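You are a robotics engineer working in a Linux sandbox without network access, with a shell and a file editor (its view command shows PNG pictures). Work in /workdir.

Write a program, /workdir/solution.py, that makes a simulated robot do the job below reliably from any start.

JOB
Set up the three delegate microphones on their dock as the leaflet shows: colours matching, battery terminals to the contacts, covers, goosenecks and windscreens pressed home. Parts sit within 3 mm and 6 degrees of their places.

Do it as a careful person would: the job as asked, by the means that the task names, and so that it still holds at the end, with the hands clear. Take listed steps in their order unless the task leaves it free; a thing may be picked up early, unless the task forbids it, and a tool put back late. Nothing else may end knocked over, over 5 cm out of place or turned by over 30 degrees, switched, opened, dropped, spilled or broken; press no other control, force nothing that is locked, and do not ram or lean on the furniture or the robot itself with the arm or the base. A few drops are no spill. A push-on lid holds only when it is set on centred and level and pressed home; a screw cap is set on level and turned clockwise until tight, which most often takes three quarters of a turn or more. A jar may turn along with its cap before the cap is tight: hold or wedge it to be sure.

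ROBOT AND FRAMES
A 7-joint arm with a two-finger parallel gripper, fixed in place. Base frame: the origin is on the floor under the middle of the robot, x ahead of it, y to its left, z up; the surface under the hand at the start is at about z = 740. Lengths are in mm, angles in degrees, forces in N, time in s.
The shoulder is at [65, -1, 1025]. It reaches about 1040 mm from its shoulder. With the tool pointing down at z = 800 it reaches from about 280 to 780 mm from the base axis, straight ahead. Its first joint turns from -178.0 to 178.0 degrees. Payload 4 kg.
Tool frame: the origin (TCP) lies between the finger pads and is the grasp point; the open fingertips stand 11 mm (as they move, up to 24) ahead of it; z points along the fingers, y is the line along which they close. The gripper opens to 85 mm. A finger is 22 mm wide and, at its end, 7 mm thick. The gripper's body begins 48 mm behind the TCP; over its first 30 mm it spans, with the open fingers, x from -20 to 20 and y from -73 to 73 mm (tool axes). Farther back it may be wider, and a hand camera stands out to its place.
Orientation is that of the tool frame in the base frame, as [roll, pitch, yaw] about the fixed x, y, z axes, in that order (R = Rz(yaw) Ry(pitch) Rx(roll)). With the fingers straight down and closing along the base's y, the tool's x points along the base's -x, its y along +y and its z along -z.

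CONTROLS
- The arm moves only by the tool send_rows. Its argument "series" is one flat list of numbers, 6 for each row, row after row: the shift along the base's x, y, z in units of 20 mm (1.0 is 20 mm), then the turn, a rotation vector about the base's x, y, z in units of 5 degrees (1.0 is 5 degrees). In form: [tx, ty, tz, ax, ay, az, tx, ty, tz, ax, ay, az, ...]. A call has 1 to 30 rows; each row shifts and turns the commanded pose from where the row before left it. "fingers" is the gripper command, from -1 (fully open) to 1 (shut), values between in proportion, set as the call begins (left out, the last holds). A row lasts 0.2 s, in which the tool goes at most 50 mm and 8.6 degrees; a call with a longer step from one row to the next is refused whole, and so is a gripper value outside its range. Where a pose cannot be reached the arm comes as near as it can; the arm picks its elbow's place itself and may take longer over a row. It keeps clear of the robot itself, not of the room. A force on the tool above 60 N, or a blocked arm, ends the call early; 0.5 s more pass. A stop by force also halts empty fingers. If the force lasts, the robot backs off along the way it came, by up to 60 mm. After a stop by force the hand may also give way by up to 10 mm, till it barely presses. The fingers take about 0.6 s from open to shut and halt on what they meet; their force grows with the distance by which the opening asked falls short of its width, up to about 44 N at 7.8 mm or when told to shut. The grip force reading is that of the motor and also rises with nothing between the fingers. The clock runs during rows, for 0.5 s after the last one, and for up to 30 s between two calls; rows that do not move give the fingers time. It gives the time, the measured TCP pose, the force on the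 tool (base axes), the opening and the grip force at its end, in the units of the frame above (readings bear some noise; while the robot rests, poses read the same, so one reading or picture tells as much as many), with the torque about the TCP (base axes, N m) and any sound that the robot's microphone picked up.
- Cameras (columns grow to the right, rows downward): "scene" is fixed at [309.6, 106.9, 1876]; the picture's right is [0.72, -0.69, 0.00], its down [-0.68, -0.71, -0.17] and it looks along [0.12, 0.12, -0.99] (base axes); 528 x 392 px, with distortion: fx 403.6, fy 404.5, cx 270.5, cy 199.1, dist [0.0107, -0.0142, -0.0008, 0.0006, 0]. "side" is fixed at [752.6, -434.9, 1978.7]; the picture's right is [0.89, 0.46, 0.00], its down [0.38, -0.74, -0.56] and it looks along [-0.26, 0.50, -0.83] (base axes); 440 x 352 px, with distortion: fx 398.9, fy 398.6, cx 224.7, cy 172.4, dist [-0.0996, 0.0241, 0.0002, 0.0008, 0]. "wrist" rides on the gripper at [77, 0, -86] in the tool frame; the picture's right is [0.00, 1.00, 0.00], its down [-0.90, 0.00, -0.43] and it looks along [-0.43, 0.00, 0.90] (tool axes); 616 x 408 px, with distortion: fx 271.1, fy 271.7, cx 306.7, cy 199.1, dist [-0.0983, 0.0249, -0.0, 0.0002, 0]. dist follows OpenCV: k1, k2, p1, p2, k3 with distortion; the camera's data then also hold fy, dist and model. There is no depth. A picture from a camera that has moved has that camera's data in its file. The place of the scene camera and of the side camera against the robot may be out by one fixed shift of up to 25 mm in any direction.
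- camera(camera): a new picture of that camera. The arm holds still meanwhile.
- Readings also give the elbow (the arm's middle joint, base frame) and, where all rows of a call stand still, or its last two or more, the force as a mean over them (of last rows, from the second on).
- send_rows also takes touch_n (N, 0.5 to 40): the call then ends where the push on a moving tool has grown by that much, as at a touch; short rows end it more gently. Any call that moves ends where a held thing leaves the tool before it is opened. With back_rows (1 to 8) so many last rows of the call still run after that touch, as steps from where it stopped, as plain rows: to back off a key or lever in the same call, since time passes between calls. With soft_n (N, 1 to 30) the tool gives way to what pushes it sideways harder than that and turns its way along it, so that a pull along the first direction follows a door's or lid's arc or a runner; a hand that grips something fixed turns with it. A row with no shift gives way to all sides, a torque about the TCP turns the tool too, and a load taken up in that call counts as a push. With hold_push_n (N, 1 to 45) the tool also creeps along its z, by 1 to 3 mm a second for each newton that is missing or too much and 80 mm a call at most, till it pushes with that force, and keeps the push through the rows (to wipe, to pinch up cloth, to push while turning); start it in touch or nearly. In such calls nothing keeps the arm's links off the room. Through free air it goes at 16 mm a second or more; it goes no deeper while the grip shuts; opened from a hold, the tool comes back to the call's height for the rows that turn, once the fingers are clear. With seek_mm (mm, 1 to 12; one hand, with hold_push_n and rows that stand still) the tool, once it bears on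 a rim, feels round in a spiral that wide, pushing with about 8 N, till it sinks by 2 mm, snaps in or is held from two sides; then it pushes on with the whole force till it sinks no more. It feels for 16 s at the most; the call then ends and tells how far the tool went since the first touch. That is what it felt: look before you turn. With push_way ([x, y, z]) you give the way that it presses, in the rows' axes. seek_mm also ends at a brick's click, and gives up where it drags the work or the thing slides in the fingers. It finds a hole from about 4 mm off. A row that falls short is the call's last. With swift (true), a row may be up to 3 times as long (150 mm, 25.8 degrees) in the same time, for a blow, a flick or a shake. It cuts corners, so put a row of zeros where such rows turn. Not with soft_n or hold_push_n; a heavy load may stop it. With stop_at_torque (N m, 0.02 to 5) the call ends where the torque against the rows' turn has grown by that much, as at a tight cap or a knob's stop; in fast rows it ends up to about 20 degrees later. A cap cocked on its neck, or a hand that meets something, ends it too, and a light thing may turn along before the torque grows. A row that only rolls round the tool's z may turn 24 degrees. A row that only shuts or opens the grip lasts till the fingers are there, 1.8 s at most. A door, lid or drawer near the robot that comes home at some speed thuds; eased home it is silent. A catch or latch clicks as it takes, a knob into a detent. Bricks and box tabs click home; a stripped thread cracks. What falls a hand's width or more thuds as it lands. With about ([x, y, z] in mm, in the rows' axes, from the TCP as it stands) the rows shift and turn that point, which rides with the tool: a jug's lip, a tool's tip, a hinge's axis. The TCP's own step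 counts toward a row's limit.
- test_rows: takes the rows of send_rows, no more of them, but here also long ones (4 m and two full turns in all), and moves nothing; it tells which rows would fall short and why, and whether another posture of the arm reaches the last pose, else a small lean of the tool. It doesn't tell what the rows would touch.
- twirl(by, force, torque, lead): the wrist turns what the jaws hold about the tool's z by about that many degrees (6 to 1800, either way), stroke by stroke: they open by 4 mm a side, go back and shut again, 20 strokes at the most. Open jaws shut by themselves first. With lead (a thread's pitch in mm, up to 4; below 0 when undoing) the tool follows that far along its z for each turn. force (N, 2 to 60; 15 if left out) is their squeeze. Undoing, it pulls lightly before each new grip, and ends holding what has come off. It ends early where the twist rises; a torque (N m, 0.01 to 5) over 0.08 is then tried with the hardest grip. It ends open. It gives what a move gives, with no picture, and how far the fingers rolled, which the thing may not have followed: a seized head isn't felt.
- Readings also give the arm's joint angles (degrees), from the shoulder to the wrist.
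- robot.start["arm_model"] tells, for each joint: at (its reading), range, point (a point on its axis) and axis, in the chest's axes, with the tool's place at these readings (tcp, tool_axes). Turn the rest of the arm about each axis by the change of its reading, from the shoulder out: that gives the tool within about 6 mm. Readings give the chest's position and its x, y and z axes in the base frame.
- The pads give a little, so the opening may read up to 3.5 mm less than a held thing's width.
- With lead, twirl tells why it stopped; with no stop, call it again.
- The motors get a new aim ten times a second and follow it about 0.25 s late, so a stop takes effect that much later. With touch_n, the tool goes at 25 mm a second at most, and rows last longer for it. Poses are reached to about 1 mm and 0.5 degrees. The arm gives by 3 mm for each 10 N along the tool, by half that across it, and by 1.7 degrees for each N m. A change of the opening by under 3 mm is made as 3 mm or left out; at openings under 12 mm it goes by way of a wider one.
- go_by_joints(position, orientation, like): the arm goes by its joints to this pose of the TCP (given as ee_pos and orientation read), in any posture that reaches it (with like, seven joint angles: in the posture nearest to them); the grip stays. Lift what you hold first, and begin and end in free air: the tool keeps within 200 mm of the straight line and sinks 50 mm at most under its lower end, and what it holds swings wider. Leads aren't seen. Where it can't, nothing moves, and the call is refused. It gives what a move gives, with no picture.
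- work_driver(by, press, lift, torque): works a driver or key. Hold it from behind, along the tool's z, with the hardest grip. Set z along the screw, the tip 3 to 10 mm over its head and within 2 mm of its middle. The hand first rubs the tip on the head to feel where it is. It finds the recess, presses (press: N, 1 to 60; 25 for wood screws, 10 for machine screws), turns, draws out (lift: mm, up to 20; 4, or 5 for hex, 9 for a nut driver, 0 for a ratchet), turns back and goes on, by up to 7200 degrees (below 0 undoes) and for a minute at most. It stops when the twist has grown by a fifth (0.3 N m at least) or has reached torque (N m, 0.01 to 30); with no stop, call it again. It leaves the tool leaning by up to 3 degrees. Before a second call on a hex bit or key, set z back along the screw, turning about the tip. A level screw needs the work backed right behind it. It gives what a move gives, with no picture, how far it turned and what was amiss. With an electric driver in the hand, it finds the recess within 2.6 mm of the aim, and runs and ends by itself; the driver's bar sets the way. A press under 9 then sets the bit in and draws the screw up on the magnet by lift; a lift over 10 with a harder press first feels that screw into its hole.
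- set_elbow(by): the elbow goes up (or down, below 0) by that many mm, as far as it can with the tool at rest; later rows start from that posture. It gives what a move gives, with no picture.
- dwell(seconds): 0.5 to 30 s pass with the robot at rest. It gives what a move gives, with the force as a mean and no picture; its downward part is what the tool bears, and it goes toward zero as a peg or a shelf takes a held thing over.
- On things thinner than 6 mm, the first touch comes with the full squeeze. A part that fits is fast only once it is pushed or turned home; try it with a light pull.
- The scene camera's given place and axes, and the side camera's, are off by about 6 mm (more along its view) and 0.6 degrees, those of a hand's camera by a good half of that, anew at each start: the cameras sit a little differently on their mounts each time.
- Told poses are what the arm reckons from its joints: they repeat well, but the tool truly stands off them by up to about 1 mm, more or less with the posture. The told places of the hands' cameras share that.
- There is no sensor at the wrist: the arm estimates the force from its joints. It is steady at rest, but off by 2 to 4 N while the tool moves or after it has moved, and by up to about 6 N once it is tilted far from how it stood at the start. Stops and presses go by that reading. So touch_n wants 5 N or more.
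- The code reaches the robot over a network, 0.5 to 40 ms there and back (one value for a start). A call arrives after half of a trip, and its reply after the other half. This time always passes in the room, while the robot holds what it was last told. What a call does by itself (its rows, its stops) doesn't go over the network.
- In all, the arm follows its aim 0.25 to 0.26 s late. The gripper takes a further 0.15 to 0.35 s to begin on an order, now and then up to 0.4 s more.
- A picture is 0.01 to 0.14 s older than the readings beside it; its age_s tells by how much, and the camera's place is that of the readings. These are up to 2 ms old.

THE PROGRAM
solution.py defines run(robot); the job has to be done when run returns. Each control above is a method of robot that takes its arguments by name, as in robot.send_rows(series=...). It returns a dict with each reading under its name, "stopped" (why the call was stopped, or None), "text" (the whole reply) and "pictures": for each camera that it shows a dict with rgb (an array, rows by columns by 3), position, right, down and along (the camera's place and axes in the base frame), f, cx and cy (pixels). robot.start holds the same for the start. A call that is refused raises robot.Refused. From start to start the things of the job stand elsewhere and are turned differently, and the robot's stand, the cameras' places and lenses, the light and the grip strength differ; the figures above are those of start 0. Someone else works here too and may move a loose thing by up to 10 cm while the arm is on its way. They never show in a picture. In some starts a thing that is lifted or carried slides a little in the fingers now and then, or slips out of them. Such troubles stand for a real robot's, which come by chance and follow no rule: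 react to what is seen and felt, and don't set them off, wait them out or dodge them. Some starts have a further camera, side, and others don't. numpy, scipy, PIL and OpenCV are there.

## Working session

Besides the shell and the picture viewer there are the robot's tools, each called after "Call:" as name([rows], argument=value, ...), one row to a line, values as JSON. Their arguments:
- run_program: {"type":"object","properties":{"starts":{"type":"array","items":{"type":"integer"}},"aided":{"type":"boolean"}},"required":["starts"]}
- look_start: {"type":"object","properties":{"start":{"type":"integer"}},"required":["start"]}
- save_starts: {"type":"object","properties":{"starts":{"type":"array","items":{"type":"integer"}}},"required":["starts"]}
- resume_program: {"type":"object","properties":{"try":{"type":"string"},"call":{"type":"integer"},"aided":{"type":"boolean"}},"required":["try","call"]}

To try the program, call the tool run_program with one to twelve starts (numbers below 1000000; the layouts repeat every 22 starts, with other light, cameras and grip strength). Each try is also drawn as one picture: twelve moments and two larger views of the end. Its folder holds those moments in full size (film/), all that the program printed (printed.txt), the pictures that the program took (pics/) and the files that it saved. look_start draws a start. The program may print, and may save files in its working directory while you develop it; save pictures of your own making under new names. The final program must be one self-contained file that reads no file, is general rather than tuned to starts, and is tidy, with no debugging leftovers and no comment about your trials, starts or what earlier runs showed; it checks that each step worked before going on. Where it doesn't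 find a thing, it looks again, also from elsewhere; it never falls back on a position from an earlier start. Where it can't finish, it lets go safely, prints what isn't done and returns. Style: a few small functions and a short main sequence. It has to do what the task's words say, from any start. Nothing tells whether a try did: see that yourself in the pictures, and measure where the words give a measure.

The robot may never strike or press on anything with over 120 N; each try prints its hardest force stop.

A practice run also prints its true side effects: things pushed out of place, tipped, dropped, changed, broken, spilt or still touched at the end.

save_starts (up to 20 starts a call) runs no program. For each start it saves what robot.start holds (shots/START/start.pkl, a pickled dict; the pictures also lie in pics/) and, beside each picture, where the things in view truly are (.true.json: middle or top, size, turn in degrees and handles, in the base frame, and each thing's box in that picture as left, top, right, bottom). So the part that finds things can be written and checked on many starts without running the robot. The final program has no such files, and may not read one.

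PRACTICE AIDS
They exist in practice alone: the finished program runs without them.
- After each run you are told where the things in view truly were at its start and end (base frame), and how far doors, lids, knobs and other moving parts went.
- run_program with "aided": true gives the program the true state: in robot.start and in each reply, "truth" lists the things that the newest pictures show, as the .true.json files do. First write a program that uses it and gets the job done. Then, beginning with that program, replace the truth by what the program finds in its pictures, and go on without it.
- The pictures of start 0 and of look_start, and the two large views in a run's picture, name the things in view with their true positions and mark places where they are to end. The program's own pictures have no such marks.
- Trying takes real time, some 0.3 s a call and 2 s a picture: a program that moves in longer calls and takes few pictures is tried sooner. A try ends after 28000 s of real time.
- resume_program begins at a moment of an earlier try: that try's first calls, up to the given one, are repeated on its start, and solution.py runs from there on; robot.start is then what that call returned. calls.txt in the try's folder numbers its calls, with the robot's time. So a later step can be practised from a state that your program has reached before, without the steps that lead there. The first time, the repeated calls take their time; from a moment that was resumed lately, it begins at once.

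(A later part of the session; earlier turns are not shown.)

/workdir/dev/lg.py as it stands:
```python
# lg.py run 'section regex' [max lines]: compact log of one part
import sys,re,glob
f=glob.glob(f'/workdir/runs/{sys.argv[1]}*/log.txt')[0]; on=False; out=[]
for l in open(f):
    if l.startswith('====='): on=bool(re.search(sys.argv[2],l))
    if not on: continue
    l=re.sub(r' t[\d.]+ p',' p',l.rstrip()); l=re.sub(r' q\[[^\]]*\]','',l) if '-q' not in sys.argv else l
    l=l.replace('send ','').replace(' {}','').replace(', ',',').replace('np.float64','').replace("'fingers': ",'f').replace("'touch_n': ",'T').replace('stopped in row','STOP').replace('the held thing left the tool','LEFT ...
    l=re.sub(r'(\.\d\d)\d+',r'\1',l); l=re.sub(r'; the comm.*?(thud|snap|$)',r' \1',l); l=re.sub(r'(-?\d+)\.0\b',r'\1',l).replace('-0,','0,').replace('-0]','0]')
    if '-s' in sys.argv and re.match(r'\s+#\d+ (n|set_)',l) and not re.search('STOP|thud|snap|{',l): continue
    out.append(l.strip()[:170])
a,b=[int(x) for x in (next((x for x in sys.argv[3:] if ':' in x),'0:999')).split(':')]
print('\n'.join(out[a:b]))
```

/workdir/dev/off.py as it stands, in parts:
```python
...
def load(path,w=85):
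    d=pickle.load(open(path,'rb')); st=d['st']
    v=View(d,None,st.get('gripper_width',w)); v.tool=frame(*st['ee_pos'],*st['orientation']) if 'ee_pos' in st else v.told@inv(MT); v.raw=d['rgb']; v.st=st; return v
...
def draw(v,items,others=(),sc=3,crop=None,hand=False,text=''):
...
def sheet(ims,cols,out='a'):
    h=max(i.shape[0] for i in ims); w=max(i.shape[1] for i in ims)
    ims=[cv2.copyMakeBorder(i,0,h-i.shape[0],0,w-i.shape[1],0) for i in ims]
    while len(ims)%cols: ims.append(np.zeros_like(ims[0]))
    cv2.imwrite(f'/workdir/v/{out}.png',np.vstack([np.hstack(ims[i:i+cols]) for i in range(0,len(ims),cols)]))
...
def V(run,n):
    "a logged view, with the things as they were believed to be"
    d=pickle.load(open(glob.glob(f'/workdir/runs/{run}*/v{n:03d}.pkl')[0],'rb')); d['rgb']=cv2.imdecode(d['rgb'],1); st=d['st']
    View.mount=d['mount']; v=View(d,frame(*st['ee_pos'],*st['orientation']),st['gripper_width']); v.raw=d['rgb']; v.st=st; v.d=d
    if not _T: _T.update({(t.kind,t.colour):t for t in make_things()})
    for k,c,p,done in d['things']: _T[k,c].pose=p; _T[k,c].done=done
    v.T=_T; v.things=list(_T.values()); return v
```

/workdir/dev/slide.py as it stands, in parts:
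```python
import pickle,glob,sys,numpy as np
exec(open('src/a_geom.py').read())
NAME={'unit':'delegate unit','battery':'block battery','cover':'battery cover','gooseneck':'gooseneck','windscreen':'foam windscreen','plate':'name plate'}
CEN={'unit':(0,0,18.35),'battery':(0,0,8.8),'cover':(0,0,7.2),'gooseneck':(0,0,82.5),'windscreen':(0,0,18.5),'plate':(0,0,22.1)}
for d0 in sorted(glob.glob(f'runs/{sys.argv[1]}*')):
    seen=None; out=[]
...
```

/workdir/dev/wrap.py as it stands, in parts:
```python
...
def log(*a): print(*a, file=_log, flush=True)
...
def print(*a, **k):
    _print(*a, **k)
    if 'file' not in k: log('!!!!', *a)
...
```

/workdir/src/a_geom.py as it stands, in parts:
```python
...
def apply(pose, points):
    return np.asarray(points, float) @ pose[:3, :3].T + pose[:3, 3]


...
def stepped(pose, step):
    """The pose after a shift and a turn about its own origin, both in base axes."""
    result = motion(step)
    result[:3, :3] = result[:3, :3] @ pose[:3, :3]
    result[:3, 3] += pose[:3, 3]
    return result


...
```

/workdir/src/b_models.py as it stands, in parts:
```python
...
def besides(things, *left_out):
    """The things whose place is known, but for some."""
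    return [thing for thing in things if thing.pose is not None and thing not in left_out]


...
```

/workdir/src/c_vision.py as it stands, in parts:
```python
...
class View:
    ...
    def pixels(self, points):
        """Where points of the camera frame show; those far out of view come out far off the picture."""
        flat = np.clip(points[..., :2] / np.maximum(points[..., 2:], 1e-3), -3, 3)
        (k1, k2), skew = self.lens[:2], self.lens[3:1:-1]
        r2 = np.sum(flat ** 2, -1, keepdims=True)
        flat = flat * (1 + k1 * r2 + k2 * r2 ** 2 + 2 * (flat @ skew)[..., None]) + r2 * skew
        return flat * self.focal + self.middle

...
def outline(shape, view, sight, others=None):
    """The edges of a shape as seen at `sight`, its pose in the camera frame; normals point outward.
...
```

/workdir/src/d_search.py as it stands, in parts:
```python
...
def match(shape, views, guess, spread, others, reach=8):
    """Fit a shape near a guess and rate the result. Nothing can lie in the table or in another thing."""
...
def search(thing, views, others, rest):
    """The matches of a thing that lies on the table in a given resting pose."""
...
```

Call:
run_program(starts=[25,29,32,35,36,37,38,39], aided=true)

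```text
start 25: the program ran to its end; ended at 976 s after 504 calls; force stops 0; side effects: none; picture: runs/014_start25/film.png
truly, at the start (base frame, mm): charging dock middle [461.0, -88.0, 751.0], turned -79.0 degrees; delegate unit middle [534.0, 124.0, 758.0], turned -85.0 degrees; block battery middle [306.0, -26.0, 749.0], turned 149.0 degrees; name plate middle [573.0, -494.0, 778.0], turned -68.0 degrees; delegate unit middle [598.0, 393.0, 758.0], turned -63.0 degrees; block battery middle [618.0, -23.0, 749.0], turned -49.0 degrees; name plate middle [522.0, -368.0, 778.0], turned -68.0 degrees; delegate unit middle [602.0, 236.0, 758.0], turned -65.0 degrees; block battery middle [306.0, 179.0, 749.0], turned 133.0 degrees; name plate middle [547.0, -431.0, 778.0], turned -68.0 degrees; battery cover middle [442.0, 352.0, 747.0], turned 2.0 degrees; gooseneck middle [606.0, -407.0, 837.0], turned 22.0 degrees; foam windscreen middle [329.0, -324.0, 753.0], turned 142.0 degrees; battery cover middle [340.0, 342.0, 747.0], turned -104.0 degrees; gooseneck middle [632.0, -470.0, 837.0], turned 22.0 degrees; foam windscreen middle [417.0, -326.0, 753.0], turned 164.0 degrees
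truly, at the end (base frame, mm): charging dock middle [461.0, -88.0, 751.0], turned -79.0 degrees; delegate unit middle [449.0, 6.0, 772.0], turned -80.0 degrees; block battery middle [469.0, -87.0, 776.0], turned -80.0 degrees; name plate middle [391.0, -4.0, 798.0], turned 100.0 degrees; delegate unit middle [466.0, -88.0, 772.0], turned -80.0 degrees; block battery middle [451.0, 6.0, 776.0], turned -80.0 degrees; name plate middle [408.0, -97.0, 798.0], turned -80.0 degrees; delegate unit middle [482.0, -180.0, 772.0], turned -80.0 degrees; block battery middle [485.0, -179.0, 776.0], turned -80.0 degrees; name plate middle [425.0, -190.0, 798.0], turned -80.0 degrees; battery cover middle [451.0, 6.0, 793.0], turned -80.0 degrees; gooseneck middle [500.0, 15.0, 857.0], turned 91.0 degrees; foam windscreen middle [500.0, 15.0, 934.0], turned 105.0 degrees; battery cover middle [468.0, -87.0, 793.0], turned -80.0 degrees; gooseneck middle [517.0, -78.0, 857.0], turned 72.0 degrees; foam windscreen middle [517.0, -78.0, 934.0], turned -121.0 degrees
battery (blue): it slipped in the fingers
cover (green): it slipped in the fingers
plate (red): it is not home
All three microphones are set up.

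start 29: the program ran to its end; ended at 899 s after 482 calls; force stops 0; side effects: none; picture: runs/014_start29/film.png
truly, at the start (base frame, mm): charging dock middle [540.0, -203.0, 751.0], turned -100.0 degrees; delegate unit middle [525.0, 11.0, 758.0], turned -96.0 degrees; block battery middle [336.0, -429.0, 749.0], turned 78.0 degrees; name plate middle [466.0, -568.0, 778.0], turned -91.0 degrees; delegate unit middle [694.0, 173.0, 758.0], turned -116.0 degrees; block battery middle [368.0, -276.0, 749.0], turned 2.0 degrees; name plate middle [469.0, -432.0, 778.0], turned -91.0 degrees; delegate unit middle [528.0, 115.0, 758.0], turned -95.0 degrees; block battery middle [295.0, -370.0, 749.0], turned 79.0 degrees; name plate middle [468.0, -500.0, 778.0], turned -91.0 degrees; battery cover middle [288.0, 96.0, 747.0], turned -73.0 degrees; gooseneck middle [531.0, -502.0, 837.0], turned -1.0 degrees; foam windscreen middle [323.0, -525.0, 753.0], turned 97.0 degrees; battery cover middle [344.0, 242.0, 747.0], turned -70.0 degrees; gooseneck middle [529.0, -570.0, 837.0], turned -1.0 degrees; foam windscreen middle [320.0, -613.0, 753.0], turned -58.0 degrees
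truly, at the end (base frame, mm): charging dock middle [540.0, -203.0, 751.0], turned -100.0 degrees; delegate unit middle [562.0, -109.0, 772.0], turned -100.0 degrees; block battery middle [531.0, -297.0, 776.0], turned -101.0 degrees; name plate middle [503.0, -98.0, 798.0], turned -100.0 degrees; delegate unit middle [545.0, -203.0, 772.0], turned -99.0 degrees; block battery middle [563.0, -110.0, 776.0], turned -100.0 degrees; name plate middle [486.0, -193.0, 798.0], turned -100.0 degrees; delegate unit middle [530.0, -297.0, 772.0], turned -100.0 degrees; block battery middle [547.0, -203.0, 776.0], turned -98.0 degrees; name plate middle [471.0, -287.0, 798.0], turned -100.0 degrees; battery cover middle [564.0, -110.0, 793.0], turned -100.0 degrees; gooseneck middle [613.0, -118.0, 857.0], turned 30.0 degrees; foam windscreen middle [613.0, -118.0, 934.0], turned 107.0 degrees; battery cover middle [547.0, -203.0, 793.0], turned -99.0 degrees; gooseneck middle [596.0, -211.0, 857.0], turned 26.0 degrees; foam windscreen middle [596.0, -211.0, 934.0], turned -145.0 degrees
gooseneck (red): it slipped in the fingers
All three microphones are set up.

start 32: the program ran to its end; ended at 1419 s after 732 calls; force stops 0; side effects: none; picture: runs/014_start32/film.png
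truly, at the start (base frame, mm): charging dock middle [543.0, -147.0, 751.0], turned 92.0 degrees; delegate unit middle [586.0, 83.0, 758.0], turned -103.0 degrees; block battery middle [368.0, -509.0, 749.0], turned -106.0 degrees; name plate middle [477.0, -505.0, 778.0], turned -93.0 degrees; delegate unit middle [720.0, 301.0, 758.0], turned -105.0 degrees; block battery middle [384.0, -434.0, 749.0], turned -55.0 degrees; name plate middle [485.0, -370.0, 778.0], turned -93.0 degrees; delegate unit middle [546.0, 243.0, 758.0], turned -118.0 degrees; block battery middle [382.0, -299.0, 749.0], turned 78.0 degrees; name plate middle [481.0, -437.0, 778.0], turned -93.0 degrees; battery cover middle [416.0, 198.0, 747.0], turned -153.0 degrees; gooseneck middle [543.0, -441.0, 837.0], turned -3.0 degrees; foam windscreen middle [633.0, -444.0, 753.0], turned 2.0 degrees; battery cover middle [314.0, 155.0, 747.0], turned -137.0 degrees; gooseneck middle [539.0, -509.0, 837.0], turned -3.0 degrees; foam windscreen middle [352.0, -204.0, 753.0], turned 13.0 degrees
truly, at the end (base frame, mm): charging dock middle [543.0, -147.0, 751.0], turned 92.0 degrees; delegate unit middle [544.0, -242.0, 772.0], turned 92.0 degrees; block battery middle [543.0, -242.0, 776.0], turned 92.0 degrees; name plate middle [604.0, -238.0, 798.0], turned 93.0 degrees; delegate unit middle [540.0, -148.0, 772.0], turned 92.0 degrees; block battery middle [532.0, -51.0, 776.0], turned 92.0 degrees; name plate middle [599.0, -146.0, 798.0], turned -88.0 degrees; delegate unit middle [535.0, -52.0, 772.0], turned 93.0 degrees; block battery middle [537.0, -148.0, 776.0], turned 92.0 degrees; name plate middle [594.0, -50.0, 798.0], turned 93.0 degrees; battery cover middle [542.0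, -242.0, 793.0], turned 92.0 degrees; gooseneck middle [492.0, -244.0, 857.0], turned -9.0 degrees; foam windscreen middle [492.0, -244.0, 934.0], turned -137.0 degrees; battery cover middle [538.0, -148.0, 793.0], turned -88.0 degrees; gooseneck middle [488.0, -150.0, 857.0], turned 19.0 degrees; foam windscreen middle [488.0, -150.0, 934.0], turned -134.0 degrees
unit (red): it does not show in the fingers
unit (red): it slipped in the fingers
unit (red): it slipped in the fingers
unit (blue): it slipped in the fingers
unit (blue): it slipped in the fingers
gooseneck (red): it slipped in the fingers
plate (green): it slipped in the fingers
plate (green): it does not go in
plate (green): it does not go in
plate (green): it is not home
All three microphones are set up.

start 35: the program ran to its end; ended at 2189 s after 1105 calls; force stops 0; side effects: none; picture: runs/014_start35/film.png
truly, at the start (base frame, mm): charging dock middle [641.0, 277.0, 751.0], turned -44.0 degrees; delegate unit middle [454.0, 403.0, 758.0], turned -40.0 degrees; block battery middle [576.0, 53.0, 749.0], turned -35.0 degrees; name plate middle [837.0, -85.0, 778.0], turned -52.0 degrees; delegate unit middle [208.0, 411.0, 758.0], turned -27.0 degrees; block battery middle [444.0, 92.0, 749.0], turned -96.0 degrees; name plate middle [754.0, 22.0, 778.0], turned -52.0 degrees; delegate unit middle [472.0, 566.0, 758.0], turned -44.0 degrees; block battery middle [336.0, 266.0, 749.0], turned -123.0 degrees; name plate middle [796.0, -32.0, 778.0], turned -52.0 degrees; battery cover middle [134.0, 510.0, 747.0], turned 138.0 degrees; gooseneck middle [845.0, 7.0, 837.0], turned 38.0 degrees; foam windscreen middle [638.0, -93.0, 753.0], turned -161.0 degrees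; battery cover middle [308.0, 372.0, 747.0], turned -136.0 degrees; gooseneck middle [887.0, -47.0, 837.0], turned 38.0 degrees; foam windscreen middle [661.0, 41.0, 753.0], turned 136.0 degrees
truly, at the end (base frame, mm): charging dock middle [642.0, 277.0, 751.0], turned -44.0 degrees; delegate unit middle [578.0, 347.0, 772.0], turned -44.0 degrees; block battery middle [647.0, 282.0, 776.0], turned -44.0 degrees; name plate middle [534.0, 303.0, 798.0], turned -44.0 degrees; delegate unit middle [645.0, 281.0, 772.0], turned -44.0 degrees; block battery middle [580.0, 348.0, 776.0], turned -44.0 degrees; name plate middle [603.0, 239.0, 798.0], turned -45.0 degrees; delegate unit middle [712.0, 214.0, 772.0], turned -44.0 degrees; block battery middle [712.0, 215.0, 776.0], turned -44.0 degrees; name plate middle [672.0, 172.0, 798.0], turned -44.0 degrees; battery cover middle [579.0, 349.0, 793.0], turned 136.0 degrees; gooseneck middle [614.0, 384.0, 857.0], turned 67.0 degrees; foam windscreen middle [614.0, 384.0, 934.0], turned 155.0 degrees; battery cover middle [647.0, 283.0, 793.0], turned 136.0 degrees; gooseneck middle [682.0, 319.0, 857.0], turned 83.0 degrees; foam windscreen middle [682.0, 319.0, 935.0], turned 95.0 degrees
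windscreen (green): a place is out of reach
windscreen (green): a place is out of reach
windscreen (green): a place is out of reach
windscreen (green): a place is out of reach
windscreen (green): a place is out of reach
windscreen (green): a place is out of reach
windscreen (green): a place is out of reach
windscreen (green): a place is out of reach
windscreen (green): a place is out of reach
windscreen (green): a place is out of reach
windscreen (green): a place is out of reach
windscreen (green): a place is out of reach
windscreen (green): a place is out of reach
windscreen (green): a place is out of reach
GAVE UP windscreen (green) could not be found or fitted
windscreen (blue): a place is out of reach
windscreen (blue): a place is out of reach
windscreen (blue): a place is out of reach
windscreen (blue): a place is out of reach
windscreen (blue): a place is out of reach
windscreen (blue): a place is out of reach
windscreen (blue): a place is out of reach
windscreen (blue): a place is out of reach
windscreen (blue): a place is out of reach
windscreen (blue): a place is out of reach
windscreen (blue): a place is out of reach
windscreen (blue): a place is out of reach
windscreen (blue): a place is out of reach
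windscreen (blue): a place is out of reach
GAVE UP windscreen (blue) could not be found or fitted
Not done: windscreen (green), windscreen (blue)

start 36: the program ran to its end; ended at 2394 s after 1162 calls; force stops 0; side effects: none; picture: runs/014_start36/film.png
truly, at the start (base frame, mm): charging dock middle [442.0, 329.0, 751.0], turned -47.0 degrees; delegate unit middle [233.0, 450.0, 758.0], turned 141.0 degrees; block battery middle [560.0, 124.0, 749.0], turned 128.0 degrees; name plate middle [732.0, 94.0, 778.0], turned -48.0 degrees; delegate unit middle [246.0, 789.0, 758.0], turned 15.0 degrees; block battery middle [262.0, 278.0, 749.0], turned 104.0 degrees; name plate middle [641.0, 195.0, 778.0], turned -48.0 degrees; delegate unit middle [317.0, 638.0, 758.0], turned -50.0 degrees; block battery middle [289.0, 197.0, 749.0], turned 55.0 degrees; name plate middle [686.0, 145.0, 778.0], turned -48.0 degrees; battery cover middle [1.0, 482.0, 747.0], turned -118.0 degrees; gooseneck middle [733.0, 187.0, 837.0], turned 42.0 degrees; foam windscreen middle [430.0, 58.0, 753.0], turned -109.0 degrees; battery cover middle [121.0, 554.0, 747.0], turned -171.0 degrees; gooseneck middle [779.0, 137.0, 837.0], turned 42.0 degrees; foam windscreen middle [410.0, 163.0, 753.0], turned -135.0 degrees
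truly, at the end (base frame, mm): charging dock middle [442.0, 329.0, 751.0], turned -47.0 degrees; delegate unit middle [380.0, 400.0, 772.0], turned -48.0 degrees; block battery middle [382.0, 402.0, 776.0], turned -49.0 degrees; name plate middle [336.0, 362.0, 798.0], turned 132.0 degrees; delegate unit middle [453.0, 321.0, 778.0], turned -47.0 degrees; block battery middle [454.0, 324.0, 781.0], turned -47.0 degrees; name plate middle [374.0, 320.0, 799.0], turned -47.0 degrees; delegate unit middle [509.0, 263.0, 772.0], turned -47.0 degrees; block battery middle [511.0, 264.0, 776.0], turned -47.0 degrees; name plate middle [465.0, 222.0, 798.0], turned -48.0 degrees; battery cover middle [382.0, 402.0, 793.0], turned 132.0 degrees; gooseneck middle [419.0, 435.0, 857.0], turned 87.0 degrees; foam windscreen middle [419.0, 435.0, 934.0], turned 173.0 degrees; battery cover middle [452.0, 326.0, 798.0], turned 133.0 degrees; gooseneck middle [480.0, 369.0, 860.0], turned 60.0 degrees; foam windscreen middle [469.0, 381.0, 936.0], turned -92.0 degrees
unit (red): it slipped in the fingers
unit (blue): it slipped in the fingers
unit (blue): it slipped in the fingers
plate (red): it does not go in
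plate (green): it is not home
plate (green): the fingers did not close on it
plate (green): it does not go in
plate (green): it is not home
plate (green): it is not home
plate (green): it does not go in
plate (green): it is not home
plate (green): it does not go in
plate (green): it is not home
plate (green): it is not home
plate (green): it is not home
plate (green): it is not home
plate (green): it is not home
plate (green): it does not go in
GAVE UP plate (green) could not be found or fitted
plate (blue): it is not home
Not done: plate (green)

start 37: the program ran to its end; ended at 868 s after 459 calls; force stops 0; side effects: none; picture: runs/014_start37/film.png
truly, at the start (base frame, mm): charging dock middle [488.0, 315.0, 751.0], turned -42.0 degrees; delegate unit middle [309.0, 633.0, 758.0], turned 155.0 degrees; block battery middle [335.0, 210.0, 749.0], turned 94.0 degrees; name plate middle [774.0, 57.0, 778.0], turned -42.0 degrees; delegate unit middle [69.0, 676.0, 758.0], turned -121.0 degrees; block battery middle [434.0, 169.0, 749.0], turned -179.0 degrees; name plate middle [672.0, 148.0, 778.0], turned -42.0 degrees; delegate unit middle [164.0, 520.0, 758.0], turned -163.0 degrees; block battery middle [245.0, 295.0, 749.0], turned 106.0 degrees; name plate middle [723.0, 103.0, 778.0], turned -42.0 degrees; battery cover middle [257.0, 405.0, 747.0], turned 23.0 degrees; gooseneck middle [765.0, 150.0, 837.0], turned 48.0 degrees; foam windscreen middle [398.0, 97.0, 753.0], turned -125.0 degrees; battery cover middle [113.0, 392.0, 747.0], turned 0.0 degrees; gooseneck middle [816.0, 104.0, 837.0], turned 48.0 degrees; foam windscreen middle [672.0, -70.0, 753.0], turned 61.0 degrees
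truly, at the end (base frame, mm): charging dock middle [488.0, 315.0, 751.0], turned -42.0 degrees; delegate unit middle [421.0, 384.0, 772.0], turned -42.0 degrees; block battery middle [423.0, 386.0, 776.0], turned -42.0 degrees; name plate middle [379.0, 338.0, 798.0], turned -42.0 degrees; delegate unit middle [491.0, 320.0, 772.0], turned -42.0 degrees; block battery middle [493.0, 321.0, 776.0], turned -41.0 degrees; name plate middle [449.0, 275.0, 798.0], turned -42.0 degrees; delegate unit middle [561.0, 256.0, 772.0], turned -42.0 degrees; block battery middle [563.0, 258.0, 776.0], turned -43.0 degrees; name plate middle [520.0, 211.0, 798.0], turned -42.0 degrees; battery cover middle [422.0, 385.0, 793.0], turned -42.0 degrees; gooseneck middle [456.0, 422.0, 857.0], turned 88.0 degrees; foam windscreen middle [456.0, 422.0, 934.0], turned 162.0 degrees; battery cover middle [493.0, 321.0, 793.0], turned -42.0 degrees; gooseneck middle [526.0, 358.0, 857.0], turned 87.0 degrees; foam windscreen middle [526.0, 358.0, 934.0], turned -118.0 degrees
All three microphones are set up.

start 38: the program ran to its end; ended at 982 s after 518 calls; force stops 0; side effects: none; picture: runs/014_start38/film.png
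truly, at the start (base frame, mm): charging dock middle [485.0, 394.0, 751.0], turned -57.0 degrees; delegate unit middle [287.0, 509.0, 758.0], turned -32.0 degrees; block battery middle [419.0, 250.0, 749.0], turned 33.0 degrees; name plate middle [693.0, 90.0, 778.0], turned -43.0 degrees; delegate unit middle [118.0, 714.0, 758.0], turned -77.0 degrees; block battery middle [488.0, 151.0, 749.0], turned 42.0 degrees; name plate middle [594.0, 182.0, 778.0], turned -43.0 degrees; delegate unit middle [283.0, 692.0, 758.0], turned -24.0 degrees; block battery middle [448.0, 91.0, 749.0], turned 10.0 degrees; name plate middle [644.0, 136.0, 778.0], turned -43.0 degrees; battery cover middle [28.0, 591.0, 747.0], turned -89.0 degrees; gooseneck middle [687.0, 182.0, 837.0], turned 47.0 degrees; foam windscreen middle [559.0, -13.0, 753.0], turned 165.0 degrees; battery cover middle [164.0, 570.0, 747.0], turned -16.0 degrees; gooseneck middle [736.0, 136.0, 837.0], turned 47.0 degrees; foam windscreen middle [673.0, 2.0, 753.0], turned 134.0 degrees
truly, at the end (base frame, mm): charging dock middle [485.0, 394.0, 751.0], turned -57.0 degrees; delegate unit middle [438.0, 476.0, 772.0], turned -57.0 degrees; block battery middle [440.0, 477.0, 776.0], turned -57.0 degrees; name plate middle [389.0, 445.0, 798.0], turned -57.0 degrees; delegate unit middle [490.0, 398.0, 772.0], turned -56.0 degrees; block battery middle [492.0, 398.0, 776.0], turned -56.0 degrees; name plate middle [441.0, 364.0, 798.0], turned -56.0 degrees; delegate unit middle [542.0, 319.0, 772.0], turned -56.0 degrees; block battery middle [543.0, 319.0, 776.0], turned -56.0 degrees; name plate middle [493.0, 285.0, 798.0], turned -56.0 degrees; battery cover middle [439.0, 478.0, 793.0],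 turned 123.0 degrees; gooseneck middle [481.0, 505.0, 857.0], turned 59.0 degrees; foam windscreen middle [481.0, 505.0, 934.0], turned 146.0 degrees; battery cover middle [492.0, 399.0, 793.0], turned -56.0 degrees; gooseneck middle [534.0, 426.0, 857.0], turned 75.0 degrees; foam windscreen middle [534.0, 426.0, 934.0], turned 167.0 degrees
unit (blue): it is not where it was
windscreen (red): it does not show in the fingers
solution.py:1383: UserWarning: Gimbal lock detected. Setting third angle to zero since it is not possible to uniquely determine all angles.
  if before: before(*a, **k)
plate (green): it is not home
All three microphones are set up.

start 39: the program ran to its end; ended at 1317 s after 669 calls; force stops 0; side effects: none; picture: runs/014_start39/film.png
truly, at the start (base frame, mm): charging dock middle [441.0, 386.0, 751.0], turned 123.0 degrees; delegate unit middle [284.0, 247.0, 758.0], turned -26.0 degrees; block battery middle [395.0, 165.0, 749.0], turned -67.0 degrees; name plate middle [700.0, 9.0, 778.0], turned -62.0 degrees; delegate unit middle [108.0, 590.0, 758.0], turned 44.0 degrees; block battery middle [413.0, 58.0, 749.0], turned 101.0 degrees; name plate middle [635.0, 128.0, 778.0], turned -62.0 degrees; delegate unit middle [319.0, 586.0, 758.0], turned -27.0 degrees; block battery middle [488.0, 76.0, 749.0], turned -120.0 degrees; name plate middle [668.0, 69.0, 778.0], turned -62.0 degrees; battery cover middle [59.0, 494.0, 747.0], turned 114.0 degrees; gooseneck middle [723.0, 99.0, 837.0], turned 28.0 degrees; foam windscreen middle [787.0, 211.0, 753.0], turned -56.0 degrees; battery cover middle [134.0, 414.0, 747.0], turned -45.0 degrees; gooseneck middle [755.0, 39.0, 837.0], turned 28.0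 degrees; foam windscreen middle [435.0, 129.0, 753.0], turned -131.0 degrees
truly, at the end (base frame, mm): charging dock middle [441.0, 386.0, 751.0], turned 123.0 degrees; delegate unit middle [490.0, 304.0, 772.0], turned 123.0 degrees; block battery middle [489.0, 304.0, 776.0], turned 123.0 degrees; name plate middle [539.0, 336.0, 798.0], turned 123.0 degrees; delegate unit middle [438.0, 385.0, 772.0], turned 123.0 degrees; block battery middle [438.0, 384.0, 776.0], turned 123.0 degrees; name plate middle [487.0, 417.0, 798.0], turned 123.0 degrees; delegate unit middle [387.0, 464.0, 772.0], turned 123.0 degrees; block battery middle [385.0, 463.0, 776.0], turned 124.0 degrees; name plate middle [438.0, 496.0, 804.0], turned 123.0 degrees; battery cover middle [488.0, 303.0, 793.0], turned 123.0 degrees; gooseneck middle [446.0, 276.0, 857.0], turned 11.0 degrees; foam windscreen middle [452.0, 267.0, 949.0], turned -36.0 degrees; battery cover middle [436.0, 384.0, 793.0], turned -57.0 degrees; gooseneck middle [394.0, 357.0, 857.0], turned 81.0 degrees; foam windscreen middle [394.0, 357.0, 934.0], turned -174.0 degrees
windscreen (red): it was pushed out of the fingers
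GAVE UP windscreen (red) could not be found or fitted
plate (green): it is not home
plate (blue): it is not home
plate (blue): there is no way to take it
plate (blue): there is no way to take it
plate (blue): there is no way to take it
plate (blue): there is no way to take it
plate (blue): there is no way to take it
plate (blue): there is no way to take it
plate (blue): there is no way to take it
plate (blue): there is no way to take it
plate (blue): there is no way to take it
plate (blue): there is no way to take it
plate (blue): there is no way to take it
plate (blue): there is no way to take it
plate (blue): there is no way to take it
GAVE UP plate (blue) could not be found or fitted
Not done: windscreen (red), plate (blue)
```

```bash
cd /workdir && for d in runs/014_*; do echo ${d:9} $(grep HEIGHT $d/log.txt | awk '{printf "%s.%s:%s ", substr($2,1,2), substr($3,2,1), $4}'); done; python dev/lg.py 014_start25 'plate .red' -s | cut -c1-190
```

```text
start25 ba.r:-0.3 ba.g:0.1 ba.b:0.3 wi.r:-0.5 wi.g:-0.8 wi.b:-0.5 pl.r:11.8 pl.r:1.0 pl.g:0.6 pl.b:1.1
start29 ba.r:-1.3 ba.g:-1.1 ba.b:-0.8 wi.r:-1.9 wi.g:-1.4 wi.b:-1.2 pl.r:-0.1 pl.g:-0.2 pl.b:-0.4
start32 ba.r:-0.8 ba.g:-0.7 ba.b:-0.9 wi.r:0.1 wi.g:-0.2 wi.b:-0.3 pl.r:-1.3 pl.g:8.3 pl.g:-1.1 pl.b:-0.7
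start35 ba.r:-0.5 ba.g:-0.5 ba.b:-0.6 wi.r:-0.6 pl.r:-0.1 pl.g:-0.2 pl.b:0.1
start36 ba.r:-2.0 ba.g:-1.4 ba.b:-1.7 wi.r:-0.6 wi.g:-1.3 wi.b:-2.0 pl.r:-1.4 pl.g:8.5 pl.g:10.8 pl.g:10.8 pl.g:8.8 pl.g:7.9 pl.g:7.3 pl.g:6.9 pl.g:6.7 pl.g:6.3 pl.b:10.2 pl.b:-1.0
start37 ba.r:-0.7 ba.g:-1.1 ba.b:-1.1 wi.r:-0.7 wi.g:-0.8 wi.b:-0.9 pl.r:-0.3 pl.g:-0.7 pl.b:-0.1
start38 ba.r:-1.0 ba.g:-1.1 ba.b:-0.9 wi.r:-0.6 wi.g:-0.5 wi.b:-1.3 pl.r:0.5 pl.g:10.9 pl.g:-0.4 pl.b:0.4
start39 ba.r:0.1 ba.g:0.5 ba.b:0.1 wi.g:-0.2 wi.b:0.1 pl.r:0.4 pl.g:10.4 pl.g:-0.1 pl.b:9.6
===== plate (red) call 404 cpu 133
PLAN plate (red) cost 2.1 unit (red) axis 1 (0,0,32) open 23 tool [569.5,-491.8,801.6,-180,-10,-67.9] -> [389.4,-0.1,821.7,-179.9,-10.2,-80.2]
#405 n1 d[0,0,0] {f0.45} p[534.6,-168.4,1016.7][-180,-0.1,-94.4] F[0.1,1.8,0.1] w22.8/0.1
#407 LOOK v72
RECOG plate (red) True 0.87 moved [2.6,0.1,0,0,0,-0.7]
#409 n13 d[1.2,-3.5,-64.5] {T10} p[572.5,-492,801.6][179.9,-10.2,-68.5] F[0.9,2.7,-1] w22.8/0.1
#410 n1 d[0,0,0] {f1} p[572.4,-492,801.6][-180,-9.7,-68.5] F[-0.5,1.4,-1.8] w2.9/38.3
#414 LOOK v73
GRIP plate (red) True score 0.58 sup 0.61 moved [1,-8.4,1,-14.9,-2.5,-0.1]
HOST moved [-0.8,-0.4,-0.6,0,0.1,0]
#416 LOOK v74
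GRIP plate (red) True score 0.63 sup 0.61 moved [0.1,0.2,-2.9,0,-0.1,0]
HOST moved [0.4,-0.8,-0.6,0,0.1,0.3]
BROUGHT miss [0.35,-0.04,0.19,0.06,0.25,0.12]
#419 n13 d[0,0,-19.3] {T8} p[390.2,-6.1,830.1][-179.9,4.6,-80] F[2.1,0,-0.2] w2.9/38.3 STOP 10: the force on the tool changed by as much as was asked
FELT plate (red) True off seat [0.2,-0.5,6.3]
#420 n1 d[0,0,0] {f0.67} p[390.2,-6.1,830.1][-179.9,4.6,-80] F[2.1,0.1,-0.4] w13.9/0.1
#422 n1 d[0,0,0] {f1} p[389.9,-7.3,895.1][-179.8,4.5,-80] F[2.1,1,-0.3] w0/35.1
#424 n23 d[0,0,-34] {T8} p[390.2,-4.3,854.9][-179.9,0.7,-105.3] F[1.8,0.6,2.1] w0/35.5 STOP 16: the force on the tool changed by as much as was asked
HEIGHT plate (red) 11.8
HOME plate (red) False
!!!! plate (red): it is not home
#426 n1 d[0,0,0] {f0.74} p[389.7,-4,899.7][179.7,0.4,-105.9] F[2.1,1,-1] w10.8/0
#428 n1 d[0,0,0] {f-1} p[389.3,-4.8,964][179.7,0.4,-105.9] F[2.5,1.6,-1.6] w85.2/0
RELOCATE plate (red) [389.7,-4.2,775,-0.1,-0.2,-79.9]
#430 LOOK v75
#432 LOOK v76
#434 LOOK v77
CAND plate (red) ['0.55/0.60 [392,4,783,5,11,-81]','0.55/0.60 [392,4,783,5,11,-81]','0.55/0.60 [392,4,784,6,12,-81]'] cpu 154
RELOCATED True [391.6,4,783.4,5.1,11.3,-80.8]
PLAN plate (red) cost 0.9 unit (red) axis 1 (0,0,32) open 23 tool [388.7,-2.8,826.8,175,0,98.2] -> [390.1,-6.4,818.9,179.9,11.1,-80]
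#435 n1 d[0,0,0] {f0.45} p[373,45,952.6][180,-0.1,109.1] F[0.2,2.2,0.1] w22.8/0.1
#437 LOOK v78
RECOG plate (red) True 0.76 moved [0.8,-1.7,0,0,0,-0.6]
#439 n13 d[1.1,0.6,-64.9] {T10} p[389.1,-4.3,827.2][175,0.1,97.5] F[2.8,0.8,0] w22.8/0.1
#440 n1 d[0,0,0] {f1} p[386.8,-4.3,826.9][175.4,0.1,97.8] F[-1.6,1.9,0.6] w3.1/38.4
#444 LOOK v79
GRIP plate (red) True score 0.65 sup 0.52 moved [-0.5,-0.1,0,0,-0.1,-0.1]
HOST moved [-0.1,0.1,-0.1,0,0.1,0]
#446 LOOK v80
GRIP plate (red) True score 0.50 sup 0.40 moved [-0.1,0,0.1,0,0,-0.1]
HOST moved [0,0,-0.1,0,0,0]
BROUGHT miss [0.04,-0.04,-0.31,0.18,-0.03,-0.02]
#452 n14 d[0,0,-19.8] {T8} p[391.1,-6.5,823.3][179.7,11.4,-79.8] F[1.4,0.8,0.8] w2.9/37.7 STOP 13: the force on the tool changed by as much as was asked
FELT plate (red) True off seat [0.1,0.2,4.1]
#453 n1 d[0,0,0] {f0.67} p[391.1,-6.4,823.3][179.7,11.4,-79.8] F[1.5,0.8,0.6] w13.9/0
#455 n1 d[0,0,0] {f1} p[391.7,-11.4,888.1][179.8,11.3,-79.8] F[1.5,1.7,1.4] w0/34.9
#457 set_ n0 d[0,0,0] {'by': 200} p[389.9,-3.7,872.8][-179.9,-0.1,-105.7] F[0.5,-0.1,0.4] w0/35.4
#458 n23 d[0,0,-34] {T8} p[390,-3.9,844.1][180,-0.1,-105.8] F[1.5,2,-1] w0/34 STOP 23: the force on the tool changed by as much as was asked
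HEIGHT plate (red) 1
HOME plate (red) True
```

```bash
cd /workdir && cat > dev/gr.py <<'EOF'
# gr.py RUNPREFIX: in-hand fits that moved or scored low, with the truth
import pickle,glob,sys,re,numpy as np
exec(open('src/a_geom.py').read())
NAME={'unit':'delegate unit','battery':'block battery','cover':'battery cover','gooseneck':'gooseneck','windscreen':'foam windscreen','plate':'name plate'}
CEN={'unit':(0,0,18.35),'battery':(0,0,8.8),'cover':(0,0,7.2),'gooseneck':(0,0,82.5),'windscreen':(0,0,18.5),'plate':(0,0,22.1)}
for d0 in sorted(glob.glob(f'runs/{sys.argv[1]}*')):
    out=[]
    for l in open(d0+'/log.txt'):
        if m:=re.search(r'LOOK v(\d+)',l): n=int(m[1])
        if m:=re.match(r'\s+GRIP (\w+) \((\w+)\) (\w+) score (\S+) sup (\S+) moved (.*)',l):
            d=pickle.load(open(f'{d0}/v{n:03d}.pkl','rb')); k,c=m[1],m[2]; mv=np.array(eval(m[6]))
            p=[t[2] for t in d['things'] if t[:2]==(k,c)][0]; q=stepped(p,mv); cen=apply(q,CEN[k])
            t=min((t for t in d['truth'] or [] if t['name']==NAME[k]),key=lambda t:norm(cen-t['centre']),default=None)
            e=np.array(t['centre'])-cen if t else np.ones(3)*99; known=norm(e)<30
            if m[3]=='False' or norm(mv[3:])>3 or (known and norm(e)>2.6) or (not known and norm(mv[:3])>2.5):
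                out.append(f"{k[:2]}.{c[0]} v{n} {m[3][0]}{m[5]} mv{norm(mv[:3]):.0f}/{norm(mv[3:]):.0f}"+(f" err{e.round().astype(int).tolist()} t{t['tilt']}".replace(' ','').replace('err',' e') if known else ''))
    print(d0[5:],'; '.join(out))
EOF
python dev/gr.py 014
```

```text
014_start25 pl.r v73 T0.61 mv9/15 e[1,3,-1]t1; pl.r v74 T0.61 mv3/0 e[0,2,4]t14
014_start29 co.g v36 T0.61 mv1/4 e[0,1,-1]t1; co.b v38 T0.70 mv4/0; co.b v39 T0.66 mv2/4; go.g v48 T0.61 mv6/0 e[1,0,5]t0; go.g v49 T0.59 mv1/0 e[0,-1,5]t0; wi.r v56 T0.77 mv2/4 e[-1,0,-1]t2; pl.r v69 T0.57 mv0/0 e[0,0,-4]t1; pl.r v70 T0.72 mv0/0 e[0,0,-4]t0
014_start32 un.r v13 F0.30 mv0/0 e[0,0,-13]t0; co.g v44 T0.69 mv1/0 e[0,2,-2]t1; pl.r v77 T0.63 mv0/0 e[0,0,-3]t0; pl.g v85 T0.75 mv8/15 e[-2,0,2]t0; pl.g v86 T0.75 mv1/1 e[-2,0,2]t7; pl.g v87 T0.69 mv0/1 e[-2,0,1]t9; pl.g v88 T0.83 mv0/1 e[-3,0,1]t9; pl.g v90 T0.71 mv0/0 e[-2,0,2]t10; pl.g v91 T0.77 mv0/0 e[-2,1,2]t10; pl.g v96 T0.82 mv6/9 e[-2,0,1]t4; pl.g v98 T0.89 mv0/0 e[-2,-1,2]t15; pl.g v100 T0.89 mv1/0 e[-3,0,1]t17; pl.g v101 T0.82 mv0/0 e[-3,0,1]t18; pl.g v102 T0.84 mv0/0 e[-4,0,1]t21; pl.g v112 T0.69 mv8/15 e[1,3,0]t1
014_start35 go.g v44 T0.72 mv6/0 e[0,-1,4]t1; go.g v45 T0.88 mv1/0 e[0,0,4]t1; wi.r v53 T0.76 mv2/4 e[0,0,-1]t3; wi.g v79 T0.97 mv2/9 e[0,0,0]t8; wi.g v80 T0.99 mv5/0 e[2,-1,-2]t5; wi.g v123 T0.94 mv3/1 e[-4,2,2]t11; wi.g v124 T0.94 mv5/9 e[-3,2,2]t16; wi.g v125 T0.92 mv1/0 e[-3,1,2]t6; pl.b v212 T0.89 mv2/4 e[0,-1,1]t0
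014_start36 co.r v39 T0.69 mv1/4 e[0,-1,-2]t0; go.r v47 T0.77 mv5/0 e[1,0,4]t0; go.r v48 T0.60 mv2/1 e[0,0,4]t1; wi.b v66 T0.72 mv3/0; wi.b v68 T0.80 mv3/9; pl.r v71 T0.70 mv5/9 e[-1,0,-3]t1; pl.r v74 T0.54 mv0/0 e[-1,0,-2]t10; pl.r v75 T0.59 mv0/0 e[-1,0,-3]t9; pl.r v77 T0.60 mv0/0 e[-2,0,-3]t9; pl.g v85 T0.65 mv8/15 e[-1,1,-1]t0; pl.g v106 T0.66 mv0/0 e[0,0,-3]t0; pl.g v107 T0.62 mv0/0 e[0,-1,-2]t0; pl.g v108 T0.60 mv0/0 e[1,-1,-3]t0; pl.g v109 T0.66 mv0/0 e[1,-1,-3]t1; pl.g v110 T0.75 mv9/0 e[1,-1,6]t0; pl.g v116 T0.67 mv8/15 e[-1,0,-1]t1; pl.g v117 T0.65 mv3/0 e[-1,1,2]t14; pl.g v137 T0.75 mv9/0 e[2,-1,10]t1; pl.g v154 T0.65 mv5/9 e[-1,1,-1]t2; pl.g v185 T0.76 mv0/0 e[-1,1,-5]t1; pl.g v186 T0.60 mv0/0 e[-1,0,-4]t1; pl.g v187 T0.61 mv0/0 e[-2,1,-5]t1; pl.g v190 T0.69 mv0/0 e[-1,1,-2]t1; pl.g v191 T0.68 mv0/0 e[-2,1,-2]t1; pl.b v194 T0.59 mv8/15 e[2,-3,-1]t0
014_start37 go.g v44 T0.71 mv4/1 e[0,0,3]t0
014_start38 co.g v40 T0.74 mv1/4 e[0,0,0]t0; wi.r v55 F0.33 mv0/0 e[0,-1,0]t0; wi.r v56 F0.31 mv0/0 e[0,-1,0]t0; wi.g v63 T0.65 mv2/4 e[-1,-1,-1]t3; pl.g v76 T0.52 mv8/15 e[-1,1,0]t0; pl.g v81 T0.60 mv0/0 e[1,-3,-4]t13; pl.g v82 T0.73 mv0/0 e[2,-3,-4]t13
014_start39 co.r v33 T0.68 mv2/0 e[0,1,3]t1; go.g v44 T0.77 mv2/0 e[-3,-1,-1]t0; wi.r v53 T0.61 mv8/1 e[3,-4,-1]t6; wi.r v54 T0.55 mv1/0 e[4,-4,-2]t4; wi.r v55 F0.13 mv0/0 e[8,-11,-2]t36; wi.r v56 F0.15 mv0/0 e[8,-11,-2]t36; pl.r v90 T0.52 mv6/0 e[-1,-2,6]t0; pl.r v91 T0.53 mv0/0 e[-1,-1,6]t0; pl.g v93 T0.45 mv8/15 e[-2,2,0]t0; pl.g v94 T0.44 mv1/0 e[-3,2,0]t15; pl.g v99 T0.74 mv3/0 e[-1,-1,3]t2; pl.g v100 T0.62 mv0/0 e[-2,-1,3]t1; pl.b v102 T0.36 mv9/0 e[-2,2,9]t0; pl.b v103 T0.52 mv1/0 e[-4,2,9]t0
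```

```bash
cd /workdir && cat > dev/gv.py <<'EOF'
# gv.py scale crop cols run:n ... : held part as believed before the picture
exec(open('dev/off.py').read())
sc,crop,cols=float(sys.argv[1]),int(sys.argv[2]),int(sys.argv[3]); ims=[]
for a in sys.argv[4:]:
    r,n=a.split(':'); v=V(r,int(n)); p=v.T[v.d['held']]
    im=draw(v,[(p,p.pose)],besides(v.things,p,p.host),sc,crop,text=a[-7:])
    line=outline(p.shape,v,inv(v.camera)@p.pose,besides(v.things,p,p.host)); c=(line.pixels.min(0)+line.pixels.max(0))/2*sc
    raw=cv2.resize(v.raw[...,::-1],None,fx=sc,fy=sc,interpolation=cv2.INTER_CUBIC); c=np.clip(c,crop/2,np.array(raw.shape[1::-1])-crop/2).astype(int)
    ims+=[im,raw[c[1]-crop//2:c[1]+crop//2,c[0]-crop//2:c[0]+crop//2]]
sheet(ims,cols)
EOF
python dev/gv.py 3 360 4 014_start25:73 014_start36:85 014_start39:102 014_start29:48 014_start38:55 014_start39:53
```

```text
(no output)
```

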